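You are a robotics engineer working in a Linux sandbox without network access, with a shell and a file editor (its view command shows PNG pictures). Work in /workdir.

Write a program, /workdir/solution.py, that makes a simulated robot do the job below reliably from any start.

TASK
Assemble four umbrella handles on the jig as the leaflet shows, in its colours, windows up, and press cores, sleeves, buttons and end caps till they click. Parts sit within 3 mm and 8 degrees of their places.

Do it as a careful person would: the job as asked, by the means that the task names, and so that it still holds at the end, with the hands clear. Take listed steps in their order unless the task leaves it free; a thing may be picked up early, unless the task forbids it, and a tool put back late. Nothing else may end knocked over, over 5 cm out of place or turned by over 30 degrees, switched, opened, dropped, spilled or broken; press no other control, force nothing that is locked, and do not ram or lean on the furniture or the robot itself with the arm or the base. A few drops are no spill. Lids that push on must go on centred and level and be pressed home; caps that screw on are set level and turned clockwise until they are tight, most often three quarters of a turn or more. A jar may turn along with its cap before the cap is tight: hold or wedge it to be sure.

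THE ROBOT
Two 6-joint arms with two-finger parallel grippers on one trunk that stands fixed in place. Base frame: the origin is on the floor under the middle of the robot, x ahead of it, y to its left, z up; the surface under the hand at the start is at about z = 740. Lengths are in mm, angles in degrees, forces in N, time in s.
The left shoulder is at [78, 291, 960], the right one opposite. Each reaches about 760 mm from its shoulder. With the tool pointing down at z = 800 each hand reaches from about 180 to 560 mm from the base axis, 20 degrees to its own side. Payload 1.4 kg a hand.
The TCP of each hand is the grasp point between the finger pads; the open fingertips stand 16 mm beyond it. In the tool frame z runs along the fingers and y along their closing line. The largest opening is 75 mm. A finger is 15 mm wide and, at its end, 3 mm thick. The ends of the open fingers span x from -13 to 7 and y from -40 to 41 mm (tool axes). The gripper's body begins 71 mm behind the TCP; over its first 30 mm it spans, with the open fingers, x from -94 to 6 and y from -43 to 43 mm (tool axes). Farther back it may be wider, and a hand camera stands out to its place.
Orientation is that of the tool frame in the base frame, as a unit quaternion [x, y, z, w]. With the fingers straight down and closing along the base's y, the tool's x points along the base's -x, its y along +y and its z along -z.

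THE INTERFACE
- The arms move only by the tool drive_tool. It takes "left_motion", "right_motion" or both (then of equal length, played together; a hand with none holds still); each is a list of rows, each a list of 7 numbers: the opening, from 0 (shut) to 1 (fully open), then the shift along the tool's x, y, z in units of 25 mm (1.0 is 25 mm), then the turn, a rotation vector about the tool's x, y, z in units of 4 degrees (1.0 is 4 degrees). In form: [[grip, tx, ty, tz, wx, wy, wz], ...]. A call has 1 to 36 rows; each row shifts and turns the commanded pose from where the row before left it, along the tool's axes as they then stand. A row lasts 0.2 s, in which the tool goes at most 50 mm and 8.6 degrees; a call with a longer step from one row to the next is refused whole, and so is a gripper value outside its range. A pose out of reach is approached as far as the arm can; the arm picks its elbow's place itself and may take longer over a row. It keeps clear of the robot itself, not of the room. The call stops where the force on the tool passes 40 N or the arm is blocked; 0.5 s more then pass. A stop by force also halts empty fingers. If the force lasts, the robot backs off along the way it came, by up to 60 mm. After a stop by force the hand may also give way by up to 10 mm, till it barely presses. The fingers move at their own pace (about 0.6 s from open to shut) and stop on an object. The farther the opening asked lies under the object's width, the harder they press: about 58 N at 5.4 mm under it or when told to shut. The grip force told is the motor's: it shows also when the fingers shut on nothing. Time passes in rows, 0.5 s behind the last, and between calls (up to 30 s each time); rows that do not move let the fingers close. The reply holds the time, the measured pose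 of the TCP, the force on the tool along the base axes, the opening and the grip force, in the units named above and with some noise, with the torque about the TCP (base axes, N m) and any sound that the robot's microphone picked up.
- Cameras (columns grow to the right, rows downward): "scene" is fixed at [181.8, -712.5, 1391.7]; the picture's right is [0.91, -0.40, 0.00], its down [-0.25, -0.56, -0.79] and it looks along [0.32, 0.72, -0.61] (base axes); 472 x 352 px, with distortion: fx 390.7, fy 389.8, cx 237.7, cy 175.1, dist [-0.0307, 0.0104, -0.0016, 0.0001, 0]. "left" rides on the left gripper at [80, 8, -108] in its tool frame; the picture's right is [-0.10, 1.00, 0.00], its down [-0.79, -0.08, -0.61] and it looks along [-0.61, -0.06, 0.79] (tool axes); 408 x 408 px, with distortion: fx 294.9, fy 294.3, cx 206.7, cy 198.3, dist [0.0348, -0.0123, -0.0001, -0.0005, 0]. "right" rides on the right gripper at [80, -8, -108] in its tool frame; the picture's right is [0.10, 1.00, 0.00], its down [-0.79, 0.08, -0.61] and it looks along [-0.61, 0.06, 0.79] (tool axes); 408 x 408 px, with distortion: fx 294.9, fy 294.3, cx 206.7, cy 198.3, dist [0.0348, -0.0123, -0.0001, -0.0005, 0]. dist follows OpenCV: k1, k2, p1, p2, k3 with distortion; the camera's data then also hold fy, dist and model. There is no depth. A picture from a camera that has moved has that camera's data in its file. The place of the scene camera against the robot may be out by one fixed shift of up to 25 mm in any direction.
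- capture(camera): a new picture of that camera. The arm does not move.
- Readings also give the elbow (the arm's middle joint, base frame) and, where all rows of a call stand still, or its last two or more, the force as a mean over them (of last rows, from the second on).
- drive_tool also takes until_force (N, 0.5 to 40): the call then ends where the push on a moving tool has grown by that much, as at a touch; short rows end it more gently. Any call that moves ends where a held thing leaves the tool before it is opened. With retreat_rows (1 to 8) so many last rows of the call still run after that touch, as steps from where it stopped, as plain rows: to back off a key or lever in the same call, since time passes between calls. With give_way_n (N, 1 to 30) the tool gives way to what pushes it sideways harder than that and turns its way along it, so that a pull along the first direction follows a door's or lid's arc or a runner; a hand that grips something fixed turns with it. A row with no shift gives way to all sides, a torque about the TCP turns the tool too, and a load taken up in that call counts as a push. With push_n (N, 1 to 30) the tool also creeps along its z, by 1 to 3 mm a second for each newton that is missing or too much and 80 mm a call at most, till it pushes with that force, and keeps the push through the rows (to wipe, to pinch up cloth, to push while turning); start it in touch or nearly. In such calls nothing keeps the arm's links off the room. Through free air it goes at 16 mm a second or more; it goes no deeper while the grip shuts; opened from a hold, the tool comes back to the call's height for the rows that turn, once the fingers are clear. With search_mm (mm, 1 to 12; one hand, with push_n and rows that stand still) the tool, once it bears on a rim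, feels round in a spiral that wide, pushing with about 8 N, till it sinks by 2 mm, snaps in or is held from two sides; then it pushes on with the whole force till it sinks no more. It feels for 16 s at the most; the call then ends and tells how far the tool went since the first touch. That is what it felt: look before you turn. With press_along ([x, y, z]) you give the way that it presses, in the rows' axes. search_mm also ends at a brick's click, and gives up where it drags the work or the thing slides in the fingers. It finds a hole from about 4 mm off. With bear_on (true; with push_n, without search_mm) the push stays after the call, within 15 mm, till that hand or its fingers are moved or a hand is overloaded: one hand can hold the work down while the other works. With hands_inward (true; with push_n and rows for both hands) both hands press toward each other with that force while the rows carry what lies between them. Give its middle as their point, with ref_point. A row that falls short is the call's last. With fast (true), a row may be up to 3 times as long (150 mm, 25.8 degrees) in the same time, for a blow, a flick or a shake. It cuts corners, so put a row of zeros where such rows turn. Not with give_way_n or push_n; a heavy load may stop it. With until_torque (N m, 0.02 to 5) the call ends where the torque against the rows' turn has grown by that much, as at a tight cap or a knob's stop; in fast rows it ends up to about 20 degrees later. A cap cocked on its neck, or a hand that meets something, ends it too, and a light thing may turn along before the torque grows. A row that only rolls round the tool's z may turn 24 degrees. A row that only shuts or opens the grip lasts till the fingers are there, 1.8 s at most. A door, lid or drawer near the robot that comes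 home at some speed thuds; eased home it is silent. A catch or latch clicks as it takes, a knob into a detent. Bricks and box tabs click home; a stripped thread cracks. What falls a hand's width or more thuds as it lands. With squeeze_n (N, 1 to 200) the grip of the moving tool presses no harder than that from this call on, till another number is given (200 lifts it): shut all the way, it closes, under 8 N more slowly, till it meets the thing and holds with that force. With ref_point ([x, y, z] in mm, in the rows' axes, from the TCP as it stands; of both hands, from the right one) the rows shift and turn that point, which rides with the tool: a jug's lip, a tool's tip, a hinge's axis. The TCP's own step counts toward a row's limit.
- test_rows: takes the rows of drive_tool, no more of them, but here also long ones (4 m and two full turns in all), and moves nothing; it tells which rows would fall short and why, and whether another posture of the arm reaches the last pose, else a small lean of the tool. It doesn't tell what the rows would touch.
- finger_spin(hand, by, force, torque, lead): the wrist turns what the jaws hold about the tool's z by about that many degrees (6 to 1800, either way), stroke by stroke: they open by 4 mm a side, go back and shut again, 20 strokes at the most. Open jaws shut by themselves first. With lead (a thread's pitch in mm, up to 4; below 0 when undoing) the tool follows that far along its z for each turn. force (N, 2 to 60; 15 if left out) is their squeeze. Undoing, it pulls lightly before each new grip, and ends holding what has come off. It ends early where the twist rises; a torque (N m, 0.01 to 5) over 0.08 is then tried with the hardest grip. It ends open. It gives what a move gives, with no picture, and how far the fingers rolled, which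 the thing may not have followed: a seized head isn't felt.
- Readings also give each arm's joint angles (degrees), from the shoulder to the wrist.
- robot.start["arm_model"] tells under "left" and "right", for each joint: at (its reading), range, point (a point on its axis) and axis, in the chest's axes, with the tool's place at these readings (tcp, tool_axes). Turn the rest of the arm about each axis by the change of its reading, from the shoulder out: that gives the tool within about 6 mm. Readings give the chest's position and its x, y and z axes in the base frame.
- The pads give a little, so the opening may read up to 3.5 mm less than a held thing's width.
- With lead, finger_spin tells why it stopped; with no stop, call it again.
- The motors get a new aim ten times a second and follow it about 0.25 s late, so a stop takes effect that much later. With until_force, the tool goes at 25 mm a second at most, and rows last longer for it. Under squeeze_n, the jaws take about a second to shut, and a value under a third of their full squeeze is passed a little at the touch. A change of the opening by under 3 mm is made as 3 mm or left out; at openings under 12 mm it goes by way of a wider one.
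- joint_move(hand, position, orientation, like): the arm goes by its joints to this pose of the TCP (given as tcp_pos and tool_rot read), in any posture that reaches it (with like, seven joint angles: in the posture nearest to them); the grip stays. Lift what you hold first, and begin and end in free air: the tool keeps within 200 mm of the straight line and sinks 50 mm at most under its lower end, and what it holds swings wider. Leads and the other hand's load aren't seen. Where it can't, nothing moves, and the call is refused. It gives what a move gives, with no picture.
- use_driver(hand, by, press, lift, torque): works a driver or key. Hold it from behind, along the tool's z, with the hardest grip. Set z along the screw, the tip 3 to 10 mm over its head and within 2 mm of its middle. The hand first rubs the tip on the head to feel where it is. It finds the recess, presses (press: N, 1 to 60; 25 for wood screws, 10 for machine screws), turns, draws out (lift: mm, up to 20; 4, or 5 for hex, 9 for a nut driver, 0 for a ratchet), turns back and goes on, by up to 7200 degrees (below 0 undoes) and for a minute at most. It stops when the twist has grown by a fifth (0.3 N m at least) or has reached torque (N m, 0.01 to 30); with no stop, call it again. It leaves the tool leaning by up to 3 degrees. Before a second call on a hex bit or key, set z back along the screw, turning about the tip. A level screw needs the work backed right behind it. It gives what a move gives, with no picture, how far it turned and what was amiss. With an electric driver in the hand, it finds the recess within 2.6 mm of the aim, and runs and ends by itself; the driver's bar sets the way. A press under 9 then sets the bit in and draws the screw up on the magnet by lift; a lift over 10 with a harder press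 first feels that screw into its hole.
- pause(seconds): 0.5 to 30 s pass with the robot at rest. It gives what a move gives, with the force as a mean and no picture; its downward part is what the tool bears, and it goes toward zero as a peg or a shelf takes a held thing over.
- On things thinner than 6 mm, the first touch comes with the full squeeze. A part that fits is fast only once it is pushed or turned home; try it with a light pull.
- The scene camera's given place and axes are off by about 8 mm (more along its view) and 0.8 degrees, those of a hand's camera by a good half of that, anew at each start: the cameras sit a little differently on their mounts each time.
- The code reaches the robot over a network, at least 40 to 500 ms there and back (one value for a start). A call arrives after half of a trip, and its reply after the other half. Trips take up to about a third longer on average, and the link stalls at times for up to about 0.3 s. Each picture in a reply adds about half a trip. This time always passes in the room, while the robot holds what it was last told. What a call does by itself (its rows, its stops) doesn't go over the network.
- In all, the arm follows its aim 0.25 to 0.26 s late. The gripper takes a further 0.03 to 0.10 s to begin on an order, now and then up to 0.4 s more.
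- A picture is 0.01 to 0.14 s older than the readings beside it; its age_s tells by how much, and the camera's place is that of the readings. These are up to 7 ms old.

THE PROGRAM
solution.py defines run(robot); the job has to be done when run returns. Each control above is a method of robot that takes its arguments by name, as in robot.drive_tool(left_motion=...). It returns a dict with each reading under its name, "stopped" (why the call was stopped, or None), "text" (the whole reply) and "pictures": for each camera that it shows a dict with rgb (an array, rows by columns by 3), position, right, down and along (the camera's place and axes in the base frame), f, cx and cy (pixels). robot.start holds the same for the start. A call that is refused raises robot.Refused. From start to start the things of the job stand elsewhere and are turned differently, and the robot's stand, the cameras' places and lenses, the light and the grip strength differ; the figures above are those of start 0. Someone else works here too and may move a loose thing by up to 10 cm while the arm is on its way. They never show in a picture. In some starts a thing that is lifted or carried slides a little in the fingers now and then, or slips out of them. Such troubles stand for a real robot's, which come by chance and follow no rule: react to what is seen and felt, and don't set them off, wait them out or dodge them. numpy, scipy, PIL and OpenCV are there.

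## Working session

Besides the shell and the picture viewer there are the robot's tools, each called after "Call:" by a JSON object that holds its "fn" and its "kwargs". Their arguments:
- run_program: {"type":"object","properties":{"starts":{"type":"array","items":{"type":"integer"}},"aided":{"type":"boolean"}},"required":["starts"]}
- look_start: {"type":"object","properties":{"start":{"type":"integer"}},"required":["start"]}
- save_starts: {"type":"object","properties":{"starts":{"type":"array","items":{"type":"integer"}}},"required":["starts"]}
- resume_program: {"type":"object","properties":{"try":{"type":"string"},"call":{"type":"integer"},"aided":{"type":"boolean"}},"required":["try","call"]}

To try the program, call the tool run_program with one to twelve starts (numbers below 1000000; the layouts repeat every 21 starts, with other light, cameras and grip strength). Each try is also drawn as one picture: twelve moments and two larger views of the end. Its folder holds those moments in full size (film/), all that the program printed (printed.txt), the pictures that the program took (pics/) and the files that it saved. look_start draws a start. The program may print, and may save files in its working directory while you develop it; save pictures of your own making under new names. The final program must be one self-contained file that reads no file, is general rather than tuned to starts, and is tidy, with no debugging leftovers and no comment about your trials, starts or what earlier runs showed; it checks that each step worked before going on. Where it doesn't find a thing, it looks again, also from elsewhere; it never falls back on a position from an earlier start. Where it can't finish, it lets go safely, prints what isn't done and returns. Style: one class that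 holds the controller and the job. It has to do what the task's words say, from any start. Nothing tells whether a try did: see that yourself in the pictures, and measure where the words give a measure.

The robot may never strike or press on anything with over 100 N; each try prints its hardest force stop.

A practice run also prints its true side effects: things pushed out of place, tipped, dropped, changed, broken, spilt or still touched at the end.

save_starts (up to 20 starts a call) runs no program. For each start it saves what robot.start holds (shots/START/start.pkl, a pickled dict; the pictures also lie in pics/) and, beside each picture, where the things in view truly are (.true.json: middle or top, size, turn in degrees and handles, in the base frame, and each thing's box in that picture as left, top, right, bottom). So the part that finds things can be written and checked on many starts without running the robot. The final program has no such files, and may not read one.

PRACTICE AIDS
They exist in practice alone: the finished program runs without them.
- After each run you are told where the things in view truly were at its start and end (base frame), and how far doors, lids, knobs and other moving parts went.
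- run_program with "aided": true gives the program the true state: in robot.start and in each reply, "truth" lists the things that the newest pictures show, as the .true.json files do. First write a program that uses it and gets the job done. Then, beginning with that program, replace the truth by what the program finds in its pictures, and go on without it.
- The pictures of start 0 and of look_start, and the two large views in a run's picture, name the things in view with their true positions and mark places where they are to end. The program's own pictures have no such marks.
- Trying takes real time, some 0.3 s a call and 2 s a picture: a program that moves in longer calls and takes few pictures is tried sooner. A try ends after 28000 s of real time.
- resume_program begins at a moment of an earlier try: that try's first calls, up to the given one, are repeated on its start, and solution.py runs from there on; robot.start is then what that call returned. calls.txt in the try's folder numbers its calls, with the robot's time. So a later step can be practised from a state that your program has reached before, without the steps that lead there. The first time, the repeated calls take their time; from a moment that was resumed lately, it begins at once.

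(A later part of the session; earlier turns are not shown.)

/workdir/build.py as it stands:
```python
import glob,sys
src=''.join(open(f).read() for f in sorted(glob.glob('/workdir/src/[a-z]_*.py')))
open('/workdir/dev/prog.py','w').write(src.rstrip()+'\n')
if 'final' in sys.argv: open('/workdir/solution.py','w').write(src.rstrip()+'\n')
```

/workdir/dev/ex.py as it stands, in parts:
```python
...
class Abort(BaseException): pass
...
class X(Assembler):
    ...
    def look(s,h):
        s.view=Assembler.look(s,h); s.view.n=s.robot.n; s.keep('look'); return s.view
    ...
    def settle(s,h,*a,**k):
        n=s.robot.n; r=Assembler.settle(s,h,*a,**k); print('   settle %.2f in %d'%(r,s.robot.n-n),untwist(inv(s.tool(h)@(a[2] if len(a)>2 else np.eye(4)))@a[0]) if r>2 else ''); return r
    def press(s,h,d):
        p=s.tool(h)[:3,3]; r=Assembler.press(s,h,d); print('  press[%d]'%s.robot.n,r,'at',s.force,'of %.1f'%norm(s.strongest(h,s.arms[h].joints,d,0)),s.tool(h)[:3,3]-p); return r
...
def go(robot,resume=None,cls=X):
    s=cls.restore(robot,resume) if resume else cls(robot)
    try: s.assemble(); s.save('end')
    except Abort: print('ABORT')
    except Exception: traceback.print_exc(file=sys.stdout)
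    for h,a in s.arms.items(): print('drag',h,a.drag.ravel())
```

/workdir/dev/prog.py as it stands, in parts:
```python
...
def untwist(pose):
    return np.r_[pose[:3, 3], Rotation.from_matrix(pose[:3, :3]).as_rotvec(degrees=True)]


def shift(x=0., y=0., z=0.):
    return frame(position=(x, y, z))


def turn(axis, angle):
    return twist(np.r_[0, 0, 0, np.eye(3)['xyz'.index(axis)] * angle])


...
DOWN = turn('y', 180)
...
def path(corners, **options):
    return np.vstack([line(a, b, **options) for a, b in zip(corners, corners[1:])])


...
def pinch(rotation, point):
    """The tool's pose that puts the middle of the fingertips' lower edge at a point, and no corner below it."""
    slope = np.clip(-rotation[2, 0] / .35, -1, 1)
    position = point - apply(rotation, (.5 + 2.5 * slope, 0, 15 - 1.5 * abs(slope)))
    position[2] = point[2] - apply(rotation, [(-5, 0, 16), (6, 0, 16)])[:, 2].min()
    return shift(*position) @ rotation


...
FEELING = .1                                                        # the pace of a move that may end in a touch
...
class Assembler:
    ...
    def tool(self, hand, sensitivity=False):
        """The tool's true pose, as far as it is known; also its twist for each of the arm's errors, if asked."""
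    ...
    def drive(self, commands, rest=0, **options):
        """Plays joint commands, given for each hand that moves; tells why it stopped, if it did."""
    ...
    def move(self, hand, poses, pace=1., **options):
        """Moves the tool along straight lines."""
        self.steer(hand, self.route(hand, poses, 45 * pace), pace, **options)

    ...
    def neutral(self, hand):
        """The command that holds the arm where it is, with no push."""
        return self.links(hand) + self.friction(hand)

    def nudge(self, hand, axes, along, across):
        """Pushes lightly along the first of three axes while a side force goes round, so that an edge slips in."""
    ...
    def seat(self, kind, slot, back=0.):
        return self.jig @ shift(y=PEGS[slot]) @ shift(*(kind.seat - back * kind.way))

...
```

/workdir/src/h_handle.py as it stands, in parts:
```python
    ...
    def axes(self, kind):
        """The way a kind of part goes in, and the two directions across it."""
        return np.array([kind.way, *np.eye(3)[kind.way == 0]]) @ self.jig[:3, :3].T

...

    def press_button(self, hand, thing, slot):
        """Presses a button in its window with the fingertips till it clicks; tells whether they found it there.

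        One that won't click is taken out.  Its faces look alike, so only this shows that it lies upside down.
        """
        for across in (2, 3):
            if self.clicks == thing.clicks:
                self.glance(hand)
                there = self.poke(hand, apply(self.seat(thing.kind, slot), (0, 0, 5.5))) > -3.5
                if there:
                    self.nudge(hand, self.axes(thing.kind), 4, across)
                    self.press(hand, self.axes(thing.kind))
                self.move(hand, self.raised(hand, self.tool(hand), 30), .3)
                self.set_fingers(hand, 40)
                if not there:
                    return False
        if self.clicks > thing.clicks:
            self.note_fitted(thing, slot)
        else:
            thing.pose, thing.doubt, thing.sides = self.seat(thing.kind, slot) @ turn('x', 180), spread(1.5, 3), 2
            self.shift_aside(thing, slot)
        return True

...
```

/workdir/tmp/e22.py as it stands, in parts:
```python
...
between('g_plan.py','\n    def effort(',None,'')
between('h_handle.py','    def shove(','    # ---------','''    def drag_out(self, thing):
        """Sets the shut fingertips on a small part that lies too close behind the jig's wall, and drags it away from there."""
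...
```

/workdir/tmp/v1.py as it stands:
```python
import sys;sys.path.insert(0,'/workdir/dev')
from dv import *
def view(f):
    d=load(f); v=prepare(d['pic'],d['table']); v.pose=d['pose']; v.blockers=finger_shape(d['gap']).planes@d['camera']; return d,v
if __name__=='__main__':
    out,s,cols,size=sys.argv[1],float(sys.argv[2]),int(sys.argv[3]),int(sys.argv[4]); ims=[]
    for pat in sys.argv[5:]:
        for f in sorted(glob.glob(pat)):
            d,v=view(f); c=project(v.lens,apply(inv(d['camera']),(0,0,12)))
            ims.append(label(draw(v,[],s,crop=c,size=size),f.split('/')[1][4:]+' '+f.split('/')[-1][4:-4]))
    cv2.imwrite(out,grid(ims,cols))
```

Call:
{"fn": "resume_program", "kwargs": {"try": "028_start79", "call": 725, "aided": true}}

```text
start 79: the program ran to its end; ended at 1459 s after 287 calls; force stops 0; side effects: none; picture: runs/038_start79/film.png
truly, at the start (base frame, mm): beige catch middle [256.0, -306.0, 753.0], turned -179.0 degrees; beige catch middle [351.0, 38.0, 753.0], turned -139.0 degrees; beige catch middle [653.0, -191.0, 753.0], turned -67.0 degrees; beige catch middle [486.0, 7.0, 761.0], turned 62.0 degrees; sprung core middle [366.0, -187.0, 767.0], turned 168.0 degrees; sprung core middle [353.0, -248.0, 767.0], turned 168.0 degrees; sprung core middle [340.0, -308.0, 767.0], turned 168.0 degrees; sprung core middle [327.0, -369.0, 767.0], turned 168.0 degrees; black grip sleeve middle [339.0, 281.0, 770.0], turned -165.0 degrees; pink grip sleeve middle [323.0, 341.0, 770.0], turned -165.0 degrees; teal grip sleeve middle [355.0, 221.0, 770.0], turned -165.0 degrees; red button middle [583.0, -72.0, 744.0], turned -139.0 degrees; white button middle [422.0, 2.0, 744.0], turned 103.0 degrees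; black button middle [506.0, -428.0, 744.0], turned 103.0 degrees; yellow button middle [542.0, -162.0, 744.0], turned 27.0 degrees; end cap middle [566.0, 292.0, 770.0], turned -137.0 degrees
truly, at the end (base frame, mm): beige catch middle [495.0, -100.0, 786.0], turned 0.0 degrees; beige catch middle [495.0, -20.0, 786.0], turned 180.0 degrees; black grip sleeve middle [468.0, 140.0, 782.0], turned 95.0 degrees; blue grip sleeve middle [468.0, 60.0, 782.0], turned 96.0 degrees; pink grip sleeve middle [468.0, -20.0, 782.0], turned 92.0 degrees; teal grip sleeve middle [468.0, -100.0, 782.0], turned 99.0 degrees; red button middle [495.0, 142.0, 803.0], turned 0.0 degrees; white button middle [495.0, 60.0, 803.0], turned 180.0 degrees; black button middle [494.0, -18.0, 803.0], turned 179.0 degrees; yellow button middle [494.0, -99.0, 803.0], turned 0.0 degrees; end cap middle [566.0, 292.0, 770.0], turned -137.0 degrees; end cap middle [544.0, 414.0, 770.0], turned -137.0 degrees; end cap middle [555.0, 353.0, 770.0], turned -137.0 degrees; end cap middle [577.0, 231.0, 770.0], turned -137.0 degrees; ring holder middle [470.0, -290.0, 751.0], turned -90.0 degrees; sleeve holder middle [333.0, 312.0, 747.0], turned -75.0 degrees
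```

```bash
cd /workdir && grep -E "TT|^==|Trying|press|Error|File" runs/038*/out.txt | cut -c1-200
```

```text
== button 0  call 725 t 0 cpu 1 MB 90
   TT before [6.   1.68 7.01] [(' catch', [494.0, 141.0, 785.0], 180.0, 3), ('button', [493.0, 141.0, 804.0], 0.0, 3)]
  press[779] True at [18.  0.  0.] of 42.0 [ 2.24  2.03 -2.08]
   TT clicked [7.88 3.5  5.52] [(' catch', [495.0, 141.0, 785.0], 180.0, 2), ('button', [495.0, 142.0, 803.0], 0.0, 2)]
   TT slid [8.54 3.02 6.05] [(' catch', [495.0, 141.0, 785.0], 180.0, 2), ('button', [495.0, 142.0, 803.0], 0.0, 2)]
  BUTTON[767] True 0
   TT after [ 8.61  3.75 38.01] [(' catch', [495.0, 141.0, 786.0], 180.0, 2), ('button', [495.0, 142.0, 803.0], 0.0, 2)]
== button 1  call 785 t 1160 cpu 3 MB 164
   TT before [ 2.14 -0.19  7.53] [(' catch', [494.0, 60.0, 786.0], 180.0, 4), ('button', [493.0, 60.0, 804.0], 180.0, 5)]
  press[845] True at [26. -0.  0.] of 42.0 [ 0.08  0.41 -2.43]
   TT clicked [ 2.29 -0.36  5.37] [(' catch', [494.0, 60.0, 785.0], 180.0, 4), ('button', [493.0, 60.0, 803.0], 180.0, 4)]
   TT slid [ 4.46 -0.38  6.28] [(' catch', [495.0, 60.0, 785.0], 180.0, 1), ('button', [495.0, 60.0, 803.0], 180.0, 1)]
  BUTTON[830] True 1
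   TT after [ 4.27 -0.96 37.09] [(' catch', [495.0, 60.0, 786.0], 180.0, 1), ('button', [495.0, 60.0, 803.0], 180.0, 1)]
== button 2  call 851 t 1246 cpu 5 MB 164
   TT before [4.17 4.02 7.57] [(' catch', [494.0, -20.0, 785.0], -180.0, 7), ('button', [493.0, -18.0, 803.0], 179.0, 7)]
  press[904] True at [18. -0.  0.] of 42.0 [ 0.29 -0.81 -1.61]
   TT clicked [4.65 3.44 6.13] [(' catch', [494.0, -20.0, 786.0], -179.0, 6), ('button', [494.0, -19.0, 803.0], 179.0, 6)]
   TT slid [6.74 2.87 6.49] [(' catch', [495.0, -20.0, 785.0], -180.0, 6), ('button', [495.0, -18.0, 803.0], 179.0, 7)]
  BUTTON[892] True 2
   TT after [ 5.8   3.33 39.6 ] [(' catch', [495.0, -20.0, 786.0], 180.0, 6), ('button', [494.0, -18.0, 803.0], 179.0, 6)]
== button 3  call 910 t 1318 cpu 7 MB 164
Trying again: the fingers missed the button
== button 3  call 929 t 1345 cpu 9 MB 164
== button 3  call 954 t 1382 cpu 11 MB 167
   TT before [1.84 1.5  6.48] [(' catch', [494.0, -101.0, 785.0], 0.0, 6), ('button', [493.0, -99.0, 803.0], 1.0, 9)]
  press[1006] True at [18.  0. -0.] of 42.0 [-0.23  0.03 -1.62]
   TT clicked [1.92 1.77 5.19] [(' catch', [494.0, -101.0, 785.0], 0.0, 6), ('button', [493.0, -99.0, 803.0], 0.0, 6)]
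   TT slid [4.16 2.15 5.88] [(' catch', [495.0, -100.0, 785.0], 0.0, 5), ('button', [495.0, -99.0, 803.0], 0.0, 5)]
  BUTTON[995] True 3
   TT after [ 4.78  1.49 39.31] [(' catch', [495.0, -100.0, 786.0], 0.0, 5), ('button', [494.0, -99.0, 803.0], 0.0, 5)]
```

```bash
cd /workdir && cat tmp/k4.py; python tmp/k4.py 038; python tmp/k4.py 032;  python tmp/k4.py 028
```

```text
from v1 import *
# last truth of each part on the jig
for d0 in sorted(glob.glob('runs/%s_start*'%sys.argv[1])):
    s=d0.split('start')[1]; L=looks(sys.argv[1],s); J=L[-1]['jig'][:3,3]; J=np.array([round((J[0]-23.6)/50)*50+23.6,round((J[1]-20)/50)*50+20]); T={}
    for d in L:
        for t in d['truth']:
            c=np.array(t['centre'])
            if -110<c[0]-J[0]<0 and 779<c[2]<806:
                k=np.argmin(abs(c[1]-J[1]-PEGS))
                if abs(c[1]-J[1]-PEGS[k])<6: T[t['name'].split()[-1],k]=(c[0]-J[0],c[1]-J[1]-PEGS[k],c[2],t.get('yaw'),t.get('tilt'))
    f=lambda n,x0:' '.join('(%+.0f %+.0f %d y%+.0f t%d)'%(T[n,k][0]-x0,T[n,k][1],T[n,k][2],(T[n,k][3]+90)%180-90,T[n,k][4]) if (n,k) in T else '-' for k in range(4))
    print(s,'B',f('button',-29.6),'C',f('catch',-29.6))
if len(sys.argv)>2: print([t for t in L[-1]['truth'] if 'sleeve' in t['name']][0])
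79 B (+1 +2 803 y+0 t2) (+1 +0 803 y+0 t1) (-0 +2 803 y-1 t6) (-0 +1 803 y+0 t5) C (+1 +1 786 y+0 t2) (+1 +0 786 y+0 t1) (+1 +0 786 y+0 t6) (+1 +0 786 y+0 t5)
109 B (-0 +0 803 y+0 t3) (-1 +2 803 y-1 t6) (-1 +0 803 y-1 t5) (-0 +1 803 y+0 t0) C (-0 +1 786 y+0 t3) (-0 +0 786 y+0 t6) (-0 -1 786 y+0 t5) (-0 +1 786 y+0 t0)
69 B (-0 +0 803 y+0 t4) (-0 +0 803 y+0 t3) (-0 -1 803 y+0 t5) (-0 +0 803 y+0 t0) C (-0 +1 786 y+0 t4) (-0 +1 786 y+0 t3) (-0 +0 786 y+0 t5) (-0 +0 786 y+0 t0)
70 B (+1 +0 803 y-1 t1) (-0 -1 803 y+0 t1) (-1 -1 803 y+0 t5) (+1 +0 803 y+0 t1) C (+1 +0 786 y+0 t1) (-0 +0 786 y+0 t1) (-0 +0 786 y+0 t5) (+1 +0 786 y+0 t1)
71 B (-0 +1 803 y+1 t2) (+1 +0 803 y+1 t4) (+1 +1 803 y+0 t6) (-0 +2 803 y+0 t6) C (-0 +1 786 y+0 t2) (-0 -1 786 y+0 t4) (-0 +0 786 y+0 t6) (-0 +0 786 y+0 t6)
73 B (-1 +1 803 y+0 t0) (-1 -2 803 y+1 t7) (-0 +1 803 y+0 t2) - C (-1 +1 786 y+0 t0) (-0 +0 786 y+0 t7) (-0 +1 786 y+0 t2) -
75 B (-1 +0 803 y+0 t3) (-0 +1 803 y+0 t0) (+1 +0 803 y+0 t1) (+1 +0 803 y+0 t0) C (-0 -1 786 y+0 t3) (-0 +1 786 y+0 t0) (+1 +0 786 y+0 t1) (+1 +0 786 y+0 t0)
80 B (-1 +1 803 y-1 t7) (-1 +1 803 y+0 t4) (-0 +0 803 y-1 t4) (-1 +0 803 y+0 t4) C (-0 +0 786 y+0 t7) (-0 +0 786 y+0 t4) (-0 +0 786 y+0 t4) (-0 -1 786 y+0 t4)
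82 B (-0 +0 803 y+0 t1) (-0 +0 803 y+1 t3) (-0 -1 803 y+0 t1) (-1 +1 803 y+0 t5) C (-0 +1 786 y+0 t1) (-0 +1 786 y+0 t3) (-0 +0 786 y+0 t1) (-0 +0 786 y+0 t5)
84 B (-0 +0 803 y+1 t2) (+1 +0 803 y+0 t1) (-1 -1 803 y+0 t5) (-1 +2 803 y+0 t7) C (-0 +1 786 y+0 t2) (+1 +0 786 y+0 t1) (-0 +0 786 y+0 t5) (-0 +0 786 y+0 t7)
87 B (-0 +0 803 y+0 t1) (+1 +0 803 y+0 t1) (+1 +2 803 y+0 t7) (+1 +0 803 y+0 t0) C (-0 +1 786 y+0 t1) (+1 +0 786 y+0 t1) (-0 +0 786 y+0 t7) (+1 +0 786 y+0 t0)
93 B (-0 +0 803 y+0 t2) (-0 -1 803 y+1 t178) (-1 +1 803 y-1 t6) (-1 +1 803 y+0 t0) C (+1 +1 786 y+0 t2) (+1 +1 786 y+0 t2) (-0 +0 786 y+0 t6) (-1 +1 786 y+0 t0)
99 B (-0 +0 803 y+2 t4) (-1 +0 803 y+1 t3) (-1 -1 803 y+0 t6) (-1 -1 803 y+0 t0) C (-0 +1 786 y+0 t4) (-0 +1 786 y+0 t3) (-0 +0 786 y+0 t6) (-1 -1 786 y+0 t0)
63 B (+1 +0 803 y+1 t2) (-0 -1 803 y+1 t5) (-1 +0 803 y-1 t4) (-0 -1 803 y-2 t0) C (+1 +0 786 y+0 t2) (-0 +0 786 y+0 t5) (-0 -1 786 y+0 t4) (-0 -1 786 y+0 t0)
64 B (+1 +0 803 y+0 t0) (-0 +1 803 y+0 t1) (-1 -2 803 y+0 t7) (-1 -1 803 y+1 t1) C (+1 +0 786 y+0 t0) (-0 +1 786 y+0 t1) (-0 +0 786 y+0 t7) (-1 -1 786 y+0 t1)
65 B (-1 +0 803 y+0 t4) (+1 +0 803 y+2 t0) (-1 +1 803 y-2 t6) (-1 +0 803 y+0 t1) C (-0 +1 786 y+0 t4) (+1 +0 786 y+0 t0) (-0 +0 786 y+0 t6) (-1 +0 786 y+0 t1)
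67 B (-0 -1 803 y-1 t2) (+1 +0 803 y+0 t0) (-1 +1 803 y-1 t5) (-1 -1 803 y+0 t5) C (-0 -1 786 y+0 t2) (+1 +0 786 y+0 t0) (-0 +0 786 y+0 t5) (-0 +0 786 y+0 t5)
68 B (-0 -1 803 y+0 t0) (-1 +1 803 y-1 t5) (-1 -1 803 y-1 t3) (+1 +0 803 y-1 t1) C (-0 -1 786 y+0 t0) (-0 +0 786 y+0 t5) (-0 -1 786 y+0 t3) (+1 +0 786 y+0 t1)
72 B (-1 +1 803 y-3 t6) (-0 +2 803 y+0 t3) (-1 +2 803 y-1 t6) (-0 +1 803 y+0 t2) C (-0 +0 786 y+0 t6) (-0 +1 786 y-1 t3) (-0 +0 786 y+0 t6) (-0 +1 786 y+0 t2)
74 B (+1 -1 803 y+0 t2) (-0 +0 803 y-1 t3) (+1 +0 803 y+0 t1) (-0 +0 803 y+0 t2) C (+1 +0 786 y+0 t2) (-0 -1 786 y+0 t3) (+1 +0 786 y+0 t1) (-1 -1 786 y+0 t2)
76 B (-0 +0 803 y+1 t3) (+1 +0 803 y+1 t0) (-0 +0 803 y+0 t4) (-1 +2 803 y+0 t7) C (-0 +1 786 y+0 t3) (+1 +0 786 y+0 t0) (-0 +1 786 y+0 t4) (-0 +0 786 y+0 t7)
77 B (-1 -1 803 y+0 t1) (-0 -1 803 y+0 t4) (-1 -1 803 y+0 t1) (-0 +1 803 y+0 t3) C (-1 -1 786 y+0 t1) (-0 +1 786 y+0 t4) (-1 -1 786 y+0 t1) (-0 +0 786 y+1 t3)
78 B (-0 +0 803 y-1 t4) (-0 +1 803 y+0 t0) (-0 +0 803 y-1 t4) (-0 +1 803 y-1 t5) C (-0 -1 786 y+0 t4) (-0 +1 786 y+0 t0) (-0 +1 786 y+0 t4) (-0 +0 786 y+0 t5)
79 B (-1 +2 803 y+0 t2) (-1 +2 803 y-1 t6) (-1 -1 803 y+1 t6) (-0 +0 803 y+0 t3) C (-1 +1 786 y+0 t2) (-0 +0 786 y+0 t6) (-0 +0 786 y-1 t6) (-0 -1 786 y+0 t3)
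81 B (-0 +0 803 y-1 t3) (-1 +2 803 y+0 t6) (-0 +0 803 y+0 t0) (-1 +0 803 y-1 t4) C (-0 -1 786 y+0 t3) (-0 +0 786 y+0 t6) (-0 +0 786 y+0 t0) (-0 -1 786 y+0 t4)
```

```bash
cd /workdir && python - <<'E'
import sys; sys.path.insert(0,'tmp'); from ed1 import *
sub('h_handle.py','''    def press_button(self, hand, thing, slot):''','''    def square_up(self, hand, seat):
        """Pinches a button that has just been pressed, as that leaves it and its catch leaning in their play."""
        pitch = np.degrees(np.arcsin(self.tool(hand)[:3, 2] @ seat[:3, 0]))
        pose = seat @ pinch(turn('y', -pitch) @ DOWN, np.array([.5, 0, 0]))
        self.move(hand, [shift(z=5) @ self.tool(hand), shift(z=10) @ pose], .2)
        self.set_fingers(hand, 22)
        self.move(hand, [pose], .2)
        if self.settle(hand, pose, (1.2, .6, 1, 1.5, 3, 2), tries=3) < 3:
            self.set_fingers(hand, 0)
            self.move(hand, [shift(1.5) @ self.tool(hand)], FEELING)
            self.drive({hand: [(self.neutral(hand), 1.)]})
            self.set_fingers(hand, 22)

    def press_button(self, hand, thing, slot):''')
sub('h_handle.py','''                    self.press(hand, self.axes(thing.kind))
                self.move''','''                    self.press(hand, self.axes(thing.kind))
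                if self.clicks > thing.clicks:
                    self.square_up(hand, self.seat(thing.kind, slot))
                self.move''')
E
python build.py; cat > solution.py <<'E'
import sys;sys.path.insert(0,'/workdir/dev')
from ex import *
class Y(X):
    on=False
    def tt(s,h,tag):
        s.look(h); P=s.seat(s.kinds['button'],s.slot)
        print('   TT',tag,(s.tool(h)@(0,0,16,1)-P[:,3])[:3],np.round(untwist(s.tool(h)@DOWN)[3:],1),[(t['name'][-6:],list(t['centre']),t['yaw'],t['tilt']) for t in s.robot.truth if t['name'].endswith(('button','catch')) and norm(t['centre']-P[:3,3])<30])
    def set_fingers(s,h,o):
        r=X.set_fingers(s,h,o)
        if s.on and o==0: s.tt(h,'shut %.1f'%r)
        return r
    def square_up(s,h,seat):
        s.tt(h,'clicked'); s.on=True; X.square_up(s,h,seat); s.on=False
    def press_button(s,h,th,slot):
        r=X.press_button(s,h,th,slot); s.tt(h,'after'); return r
    def fit_part(s,k,slot):
        if k.name=='cap': raise Abort()
        return X.fit_part(s,k,slot)
def run(robot): go(robot,'/workdir/runs/028_start79/state_0725.pkl',Y)
E
```

```text
(no output)
```

Call:
{"fn": "resume_program", "kwargs": {"try": "028_start79", "call": 725, "aided": true}}

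```text
start 79: the program ran to its end; ended at 1401 s after 255 calls; force stops 0; side effects: none; picture: runs/039_start79/film.png
truly, at the start (base frame, mm): beige catch middle [256.0, -306.0, 753.0], turned -179.0 degrees; beige catch middle [351.0, 38.0, 753.0], turned -139.0 degrees; beige catch middle [653.0, -191.0, 753.0], turned -67.0 degrees; beige catch middle [486.0, 7.0, 761.0], turned 62.0 degrees; sprung core middle [366.0, -187.0, 767.0], turned 168.0 degrees; sprung core middle [353.0, -248.0, 767.0], turned 168.0 degrees; sprung core middle [340.0, -308.0, 767.0], turned 168.0 degrees; sprung core middle [327.0, -369.0, 767.0], turned 168.0 degrees; black grip sleeve middle [339.0, 281.0, 770.0], turned -165.0 degrees; pink grip sleeve middle [323.0, 341.0, 770.0], turned -165.0 degrees; teal grip sleeve middle [355.0, 221.0, 770.0], turned -165.0 degrees; red button middle [583.0, -72.0, 744.0], turned -139.0 degrees; white button middle [422.0, 2.0, 744.0], turned 103.0 degrees; black button middle [506.0, -428.0, 744.0], turned 103.0 degrees; yellow button middle [542.0, -162.0, 744.0], turned 27.0 degrees; end cap middle [566.0, 292.0, 770.0], turned -137.0 degrees
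truly, at the end (base frame, mm): beige catch middle [494.0, -101.0, 786.0], turned 1.0 degrees; beige catch middle [494.0, 60.0, 786.0], turned 180.0 degrees; beige catch middle [494.0, -20.0, 786.0], turned -180.0 degrees; beige catch middle [495.0, 141.0, 786.0], turned -180.0 degrees; sprung core middle [483.0, -20.0, 782.0], turned -91.0 degrees; sprung core middle [483.0, -100.0, 782.0], turned -91.0 degrees; black grip sleeve middle [468.0, 140.0, 782.0], turned 95.0 degrees; blue grip sleeve middle [468.0, 60.0, 782.0], turned 96.0 degrees; pink grip sleeve middle [468.0, -20.0, 782.0], turned 92.0 degrees; teal grip sleeve middle [468.0, -100.0, 782.0], turned 98.0 degrees; red button middle [494.0, 141.0, 803.0], turned 1.0 degrees; white button middle [493.0, 61.0, 803.0], turned 179.0 degrees; black button middle [493.0, -20.0, 803.0], turned 180.0 degrees; yellow button middle [494.0, -101.0, 803.0], turned 0.0 degrees; end cap middle [566.0, 292.0, 770.0], turned -137.0 degrees; end cap middle [544.0, 414.0, 770.0], turned -137.0 degrees
```

```bash
cd /workdir && grep -E "TT|^==|Trying|press|Error|File" runs/039*/out.txt | cut -c1-200
```

```text
== button 0  call 725 t 0 cpu 1 MB 91
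  press[774] True at [26. -0.  0.] of 42.0 [ 0.26  1.26 -2.11]
   TT clicked [4.42 2.1  5.53] [-0.1 -9.   0.2] [(' catch', [494.0, 141.0, 785.0], 180.0, 3), ('button', [493.0, 141.0, 803.0], 1.0, 4)]
   TT shut 10.4 [ 1.95 -0.61  1.47] [-0.3 -9.  -0.1] [(' catch', [494.0, 141.0, 785.0], 180.0, 3), ('button', [494.0, 141.0, 803.0], 1.0, 3)]
  BUTTON[762] True 0
   TT after [ 1.02  1.85 32.06] [-0.  -8.5  0. ] [(' catch', [495.0, 141.0, 786.0], -180.0, 2), ('button', [494.0, 141.0, 803.0], 1.0, 2)]
== button 1  call 786 t 1161 cpu 3 MB 163
  press[839] True at [22.  0. -0.] of 42.0 [ 0.4   1.26 -1.61]
   TT clicked [3.1  1.7  5.08] [ -1.7 -11.    0.2] [(' catch', [494.0, 59.0, 785.0], -180.0, 5), ('button', [493.0, 60.0, 802.0], 180.0, 5)]
   TT shut 10.4 [2.29 0.21 1.2 ] [ -0.4 -11.1  -0.2] [(' catch', [494.0, 60.0, 786.0], -180.0, 6), ('button', [493.0, 61.0, 803.0], 179.0, 6)]
  BUTTON[827] True 1
   TT after [ 3.43  0.21 32.04] [ -1.2 -12.7  -0.2] [(' catch', [494.0, 60.0, 786.0], 180.0, 5), ('button', [493.0, 61.0, 803.0], 179.0, 5)]
== button 2  call 851 t 1248 cpu 5 MB 166
  press[901] True at [18. -0.  0.] of 42.0 [-0.86 -0.75 -1.74]
   TT clicked [3.14 0.61 5.69] [  1.2 -17.3   0. ] [(' catch', [494.0, -21.0, 785.0], -180.0, 5), ('button', [493.0, -20.0, 803.0], -180.0, 5)]
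   TT shut 10.3 [ 3.73 -0.28  2.  ] [ -0.4 -17.4  -0. ] [(' catch', [494.0, -20.0, 786.0], -180.0, 3), ('button', [493.0, -21.0, 803.0], 180.0, 3)]
  BUTTON[891] True 2
   TT after [ 5.48 -0.3  34.12] [  0.6 -19.   -0.1] [(' catch', [494.0, -20.0, 786.0], -180.0, 3), ('button', [493.0, -20.0, 803.0], 180.0, 3)]
== button 3  call 915 t 1325 cpu 6 MB 168
  press[965] True at [18. -0.  0.] of 42.0 [-2.09 -0.65 -2.11]
   TT clicked [6.3  1.94 7.32] [ -0.4 -34.6  -0.3] [(' catch', [494.0, -101.0, 785.0], 0.0, 2), ('button', [494.0, -100.0, 803.0], -1.0, 2)]
   TT shut 10.1 [ 4.24 -0.11  4.98] [  0.1 -34.7  -0.1] [(' catch', [494.0, -100.0, 786.0], 0.0, 3), ('button', [494.0, -100.0, 803.0], -1.0, 3)]
  BUTTON[954] True 3
   TT after [ 5.64  0.95 37.84] [  0.2 -34.6   0.2] [(' catch', [494.0, -101.0, 786.0], 1.0, 1), ('button', [494.0, -101.0, 803.0], 0.0, 1)]
```

```bash
cd /workdir && python - <<'E'
import sys; sys.path.insert(0,'tmp'); from ed1 import *
sub('h_handle.py','''            self.move(hand, [shift(1.5) @ self.tool(hand)], FEELING)
''','''            self.nudge(hand, seat[:3, :3].T, 2, 0)
''')
E
python build.py
```

```text
(no output)
```

Call:
{"fn": "resume_program", "kwargs": {"try": "028_start79", "call": 725, "aided": true}}

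```text
start 79: the program ran to its end; ended at 1430 s after 275 calls; force stops 0; side effects: none; picture: runs/040_start79/film.png
truly, at the start (base frame, mm): beige catch middle [256.0, -306.0, 753.0], turned -179.0 degrees; beige catch middle [351.0, 38.0, 753.0], turned -139.0 degrees; beige catch middle [653.0, -191.0, 753.0], turned -67.0 degrees; beige catch middle [486.0, 7.0, 761.0], turned 62.0 degrees; sprung core middle [366.0, -187.0, 767.0], turned 168.0 degrees; sprung core middle [353.0, -248.0, 767.0], turned 168.0 degrees; sprung core middle [340.0, -308.0, 767.0], turned 168.0 degrees; sprung core middle [327.0, -369.0, 767.0], turned 168.0 degrees; black grip sleeve middle [339.0, 281.0, 770.0], turned -165.0 degrees; pink grip sleeve middle [323.0, 341.0, 770.0], turned -165.0 degrees; teal grip sleeve middle [355.0, 221.0, 770.0], turned -165.0 degrees; red button middle [583.0, -72.0, 744.0], turned -139.0 degrees; white button middle [422.0, 2.0, 744.0], turned 103.0 degrees; black button middle [506.0, -428.0, 744.0], turned 103.0 degrees; yellow button middle [542.0, -162.0, 744.0], turned 27.0 degrees; end cap middle [566.0, 292.0, 770.0], turned -137.0 degrees
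truly, at the end (base frame, mm): beige catch middle [494.0, -100.0, 786.0], turned 0.0 degrees; beige catch middle [495.0, 60.0, 786.0], turned -180.0 degrees; beige catch middle [495.0, -21.0, 786.0], turned 180.0 degrees; beige catch middle [495.0, 141.0, 786.0], turned -180.0 degrees; sprung core middle [483.0, -20.0, 782.0], turned -91.0 degrees; black grip sleeve middle [468.0, 140.0, 782.0], turned 95.0 degrees; blue grip sleeve middle [468.0, 60.0, 782.0], turned 96.0 degrees; pink grip sleeve middle [468.0, -20.0, 782.0], turned 92.0 degrees; teal grip sleeve middle [468.0, -100.0, 782.0], turned 98.0 degrees; red button middle [494.0, 141.0, 803.0], turned 0.0 degrees; white button middle [495.0, 60.0, 803.0], turned -180.0 degrees; black button middle [495.0, -21.0, 803.0], turned 180.0 degrees; yellow button middle [494.0, -100.0, 803.0], turned -1.0 degrees; end cap middle [566.0, 292.0, 770.0], turned -137.0 degrees; end cap middle [544.0, 414.0, 770.0], turned -137.0 degrees; end cap middle [555.0, 353.0, 770.0], turned -137.0 degrees
```

```bash
cd /workdir && grep -E "TT|^==|Trying|press|Error|File" runs/040*/out.txt | cut -c1-200
```

```text
== button 0  call 725 t 0 cpu 1 MB 90
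  press[777] True at [26.  0. -0.] of 42.0 [ 1.66  1.6  -1.77]
   TT clicked [7.56 1.8  5.62] [-0.2 -8.5 -0.5] [(' catch', [495.0, 141.0, 785.0], 180.0, 2), ('button', [494.0, 142.0, 803.0], 0.0, 2)]
   TT shut 10.4 [ 1.55 -0.06  1.61] [-0.2 -8.5 -0.1] [(' catch', [495.0, 141.0, 786.0], 180.0, 2), ('button', [494.0, 141.0, 803.0], 0.0, 2)]
  BUTTON[764] True 0
   TT after [ 1.16  1.7  31.76] [-0.2 -8.5  0.1] [(' catch', [495.0, 141.0, 786.0], -180.0, 2), ('button', [494.0, 141.0, 803.0], 0.0, 2)]
== button 1  call 791 t 1167 cpu 2 MB 157
  press[844] True at [26.  0. -0.] of 42.0 [-0.34 -0.84 -1.8 ]
   TT clicked [ 0.86 -0.65  5.79] [ -1.8 -11.4  -0.3] [(' catch', [494.0, 61.0, 785.0], 180.0, 6), ('button', [493.0, 59.0, 803.0], -180.0, 6)]
   TT shut 10.1 [ 3.54 -0.24  4.23] [ -0.4 -11.5   0.1] [(' catch', [494.0, 61.0, 786.0], 180.0, 2), ('button', [494.0, 61.0, 803.0], -180.0, 2)]
  BUTTON[829] True 1
   TT after [ 2.93  0.26 34.31] [ -1.3 -13.2   0.2] [(' catch', [495.0, 60.0, 786.0], -180.0, 1), ('button', [495.0, 60.0, 803.0], -180.0, 1)]
== button 2  call 859 t 1258 cpu 5 MB 166
  press[908] True at [22.  0. -0.] of 42.0 [-0.42 -1.32 -1.47]
   TT clicked [1.67 0.23 6.06] [  1.  -14.6   0.6] [(' catch', [493.0, -21.0, 785.0], -180.0, 1), ('button', [493.0, -21.0, 803.0], -180.0, 1)]
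   TT shut 10.3 [ 3.42 -0.02  2.77] [ -0.1 -14.5   0.2] [(' catch', [493.0, -20.0, 786.0], -180.0, 4), ('button', [493.0, -19.0, 804.0], -180.0, 4)]
  BUTTON[897] True 2
   TT after [ 5.3   1.17 34.88] [  1.2 -16.6   0. ] [(' catch', [495.0, -21.0, 786.0], 180.0, 1), ('button', [495.0, -21.0, 803.0], 180.0, 1)]
== button 3  call 921 t 1337 cpu 6 MB 166
  press[987] True at [18.  0. -0.] of 42.0 [-2.31 -1.51 -2.09]
   TT clicked [1.64 1.64 7.02] [ -0.4 -31.    0.6] [(' catch', [494.0, -101.0, 785.0], 1.0, 5), ('button', [493.0, -100.0, 802.0], 0.0, 5)]
   TT shut 10.3 [4.36 0.14 2.99] [  0.  -30.8   0.4] [(' catch', [494.0, -100.0, 786.0], 1.0, 3), ('button', [494.0, -100.0, 803.0], 0.0, 3)]
  BUTTON[977] True 3
   TT after [ 3.31  0.01 33.05] [ -0.1 -30.6   0.5] [(' catch', [494.0, -100.0, 786.0], 0.0, 3), ('button', [494.0, -100.0, 803.0], -1.0, 3)]
```

```bash
cd /workdir && cat tmp/ov.sh; bash tmp/ov.sh 032 | cut -c1-420
```

```text
#!/bin/bash
for d in /workdir/runs/$1_start*; do s=${d##*start}; echo -n "## $s ($((s%21))): "; grep -E "^==|Trying|Not done|Stopped|ABORT|Trace|All four|STAGED|STOCK|NONE|REVISIT" $d/out.txt | awk '/^==/{printf "%s%s@%s ", substr($2,1,3), ($3=="call"?"":$3), ($3=="call"?$4:$5); next} /STAGED/{printf "S "; next} /STOCK/{printf "SURVEY "; next} /REVISIT/{printf "RE "; next} /NONE/{printf "NONE "; next} {sub(/Trying again: the /,""); printf "[%s] ", substr($0,1,26)}'; echo; done
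## 109 (4): SURVEY cle@77 S cor0@102 cor1@145 cor2@190 cor3@230 cat0@266 cat1@321 cat2@356 cat3@390 sle0@430 [arm met something on its w] sle0@447 sle1@493 sle2@533 sle3@580 [sleeve does not go in] sle3@670 but0@708 S but0@733 S but0@837 S but0@861 S but0@882 but1@939 S but1@961 but2@1012 but3@1062 S but3@1084 cap0@1133 cap1@1177 cap2@1218 cap3@1256 [All four handles are assem] end@1309 
## 69 (6): SURVEY cor0@78 cor1@129 cor2@171 cor3@214 cat0@256 cat1@287 cat2@334 cat3@383 S cat3@403 sle0@437 sle1@479 sle2@526 sle3@571 but0@622 S but0@648 but1@696 but2@747 S but2@772 but3@820 [arm met something on its w] but3@826 cap0@880 cap1@928 cap2@980 cap3@1018 [All four handles are assem] end@1063 
## 70 (7): SURVEY cle@81 S cor0@103 cor1@147 cor2@184 cor3@226 cat0@269 cat1@322 cat2@353 cat3@393 sle0@431 sle1@476 sle2@525 sle3@573 but0@615 S but0@641 but1@694 but2@749 but3@802 cap0@849 cap1@900 cap2@941 cap3@978 [All four handles are assem] end@1013 
## 71 (8): SURVEY cle@81 S [arm met something on its w] cor0@123 cor1@172 cor2@212 cor3@257 cat0@296 S cat0@324 cat1@372 cat2@408 cat3@442 [fingers do not get round t] cat3@460 S cat3@487 S cat3@512 sle0@548 sle1@594 sle2@634 sle3@683 but0@729 S but0@755 but1@809 but2@862 but3@923 cap0@980 cap1@1027 cap2@1064 cap3@1106 [All four handles are assem] end@1146 
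## 73 (10): SURVEY cle@81 [Trying again: no hand can ] cle@88 [Trying again: no hand can ] cle@100 [Trying again: no hand can ] cle@106 [Trying again: no hand can ] cle@112 [Trying again: no hand can ] cle@118 [Trying again: no hand can ] cle@124 [Trying again: no hand can ] cle@130 [Trying again: no hand can ] cle@136 [Trying again: no hand can ] cle@142 [Trying again: no hand can ] cle@148 [Trying again: no hand ca
## 75 (12): SURVEY cle@78 S cor0@101 cor1@142 cor2@184 cor3@226 cat0@265 S cat0@285 [catch is not where it was ] cat0@294 [arm met something on its w] cat0@330 cat1@367 cat2@421 cat3@453 sle0@487 sle1@544 sle2@588 sle3@639 but0@677 S but0@700 but1@756 but2@816 but3@867 cap0@921 cap1@965 cap2@1004 cap3@1045 [All four handles are assem] end@1085 
## 80 (17): SURVEY cle@82 S S cor0@133 S cor0@154 cor1@197 cor2@238 cor3@284 cat0@319 cat1@357 cat2@394 cat3@433 S cat3@454 sle0@493 sle1@539 sle2@590 sle3@643 but0@698 S but0@722 but1@773 but2@827 but3@880 cap0@932 cap1@972 cap2@1010 cap3@1055 [All four handles are assem] end@1100 
## 82 (19): SURVEY cle@75 S S cor0@118 cor1@170 cor2@214 cor3@256 cat0@295 cat1@323 cat2@365 [Trying again: a pose is ou] cat2@392 cat3@428 S cat3@451 sle0@492 sle1@532 sle2@577 sle3@622 but0@668 but1@715 S but1@737 but2@785 but3@835 cap0@887 cap1@924 cap2@958 cap3@993 [All four handles are assem] end@1029 
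## 84 (0): SURVEY cle@82 S S S cor0@152 cor1@193 cor2@232 cor3@272 cat0@311 cat1@342 cat2@375 cat3@418 sle0@468 sle1@509 sle2@550 sle3@597 but0@643 S but0@665 S but0@771 S but0@792 but1@846 but2@898 [button does not go in] but2@1025 but3@1078 cap0@1134 cap1@1177 cap2@1215 cap3@1252 [All four handles are assem] end@1292 
## 87 (3): SURVEY cle@76 S S S cor0@147 cor1@189 cor2@232 cor3@271 cat0@307 cat1@342 cat2@371 cat3@411 sle0@446 sle1@489 sle2@529 sle3@574 but0@617 but1@666 but2@712 S but2@740 but3@799 cap0@847 cap1@892 cap2@937 cap3@977 [All four handles are assem] end@1014 
## 93 (9): SURVEY cor0@77 cor1@119 cor2@164 cor3@205 cat0@242 cat1@277 cat2@321 S cat2@343 cat3@375 S cat3@396 S cat3@417 sle0@460 sle1@525 sle2@574 sle3@614 but0@658 S but0@679 but1@730 S but1@754 S but1@861 S but1@888 [arm met something on its w] but1@995 NONE but1@1009 SURVEY S but1@1086 [button does not go in] but1@1205 [button does not go in] but1@1327 [button does not go in] but1@1452 [button does not go in] bu
## 99 (15): SURVEY cle@76 S S cor0@127 cor1@171 cor2@214 cor3@259 cat0@301 cat1@346 S cat1@369 cat2@459 cat3@495 S cat3@518 sle0@580 sle1@619 sle2@659 sle3@704 but0@744 S but0@772 but1@826 but2@878 but3@932 cap0@985 cap1@1031 cap2@1064 cap3@1107 [All four handles are assem] end@1148 
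```

```bash
cd /workdir && for s in 109 69 71 75 82; do echo "--- $s"; grep -v "jig\[" runs/032_start$s/out.txt | grep -B4 -A2 -E "met something|out of reach" | cut -c1-230; done
```

```text
--- 109
   locate[439] sleeve True [-0.24  0.52  0.46 -0.79  0.42 -0.3 ]  | true black grip sleeve (344 269 770) yaw -165.0 tilt 90
   locate[441] sleeve True [-0.06  0.14  0.05 -0.52  0.02  0.08]  | true black grip sleeve (344 269 770) yaw -165.0 tilt 90
   settle 0.53 in 1 
   [444] REPLY stopped in row 7 (left hand): the held thing left the tool; the commanded pose is now the measured one
Trying again: the arm met something on its way
   in steer < move < pick < fit_part < persist call 444
== sleeve 0  call 447 t 733 cpu 38 MB 308
--- 69
  press[818] True at [18.  0.  0.] of 42.0 [ 0.16 -0.84 -2.39]
  BUTTON[807] True 2
  MOUNTED button 2 clicks 11
== button 3  call 820 t 1132 cpu 35 MB 303
   [824] REPLY right hand out of reach, approached as far as the arm can: row 12 (row 12: the arm would meet the robot's body; short by 3.0 mm and 6.0 degrees)
Trying again: the arm met something on its way
   in steer < move < travel < look_at < inspect < fit_part < persist call 824
== button 3  call 826 t 1145 cpu 36 MB 303
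--- 71
   locate[114] catch hidden [ 0.  0.  0. -0.  0.  0.]  | true beige catch (583 -8 753) yaw -94.0 tilt 0
   settle 0.59 in 1 
   grip[118] gap 15.9 Q 0.72 [ 0.1   0.21  0.49  1.59  0.18 -0.29] 
   [120] REPLY stopped in row 1 (left hand): the held thing left the tool; the commanded pose is now the measured one
Trying again: the arm met something on its way
   in steer < move < put_down < shift_aside < clear_jig < persist call 120
== core 0  call 123 t 233 cpu 16 MB 303
--- 75
   locate[304] catch True [-0.2  -0.14  0.77  0.06  1.78 -0.32]  | true beige catch (418 -22 746) yaw 174.0 tilt 77
   settle 1.87 in 6 
   grip[313] gap 21.6 Q 0.65 [ 0.53  0.05 -0.24  0.12  0.05  0.78] 
   settle 0.48 in 1 
   [318] REPLY left hand out of reach, approached as far as the arm can: row 3 (row 3: the arm would meet the robot's body; short by 3.0 mm and 0.0 degrees)
Trying again: the arm met something on its way
   in steer < move < put_down < shift_aside < fit_part < persist call 318
   settle 0.68 in 0 
--- 82
   locate[376] catch True [ 0.16 -0.5  -0.45  0.34 -0.14 -0.09]  | true beige catch (629 -374 753) yaw 14.0 tilt 0
   settle 0.89 in 3 
   grip[382] gap 21.6 Q 0.60 [ 0.42 -0.04  0.04 -0.21 -0.21  0.08] 
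  mount[382]
Trying again: a pose is out of reach
   in route < move < travel < mount < fit_part < persist call 382
   settle 0.81 in 0 
```

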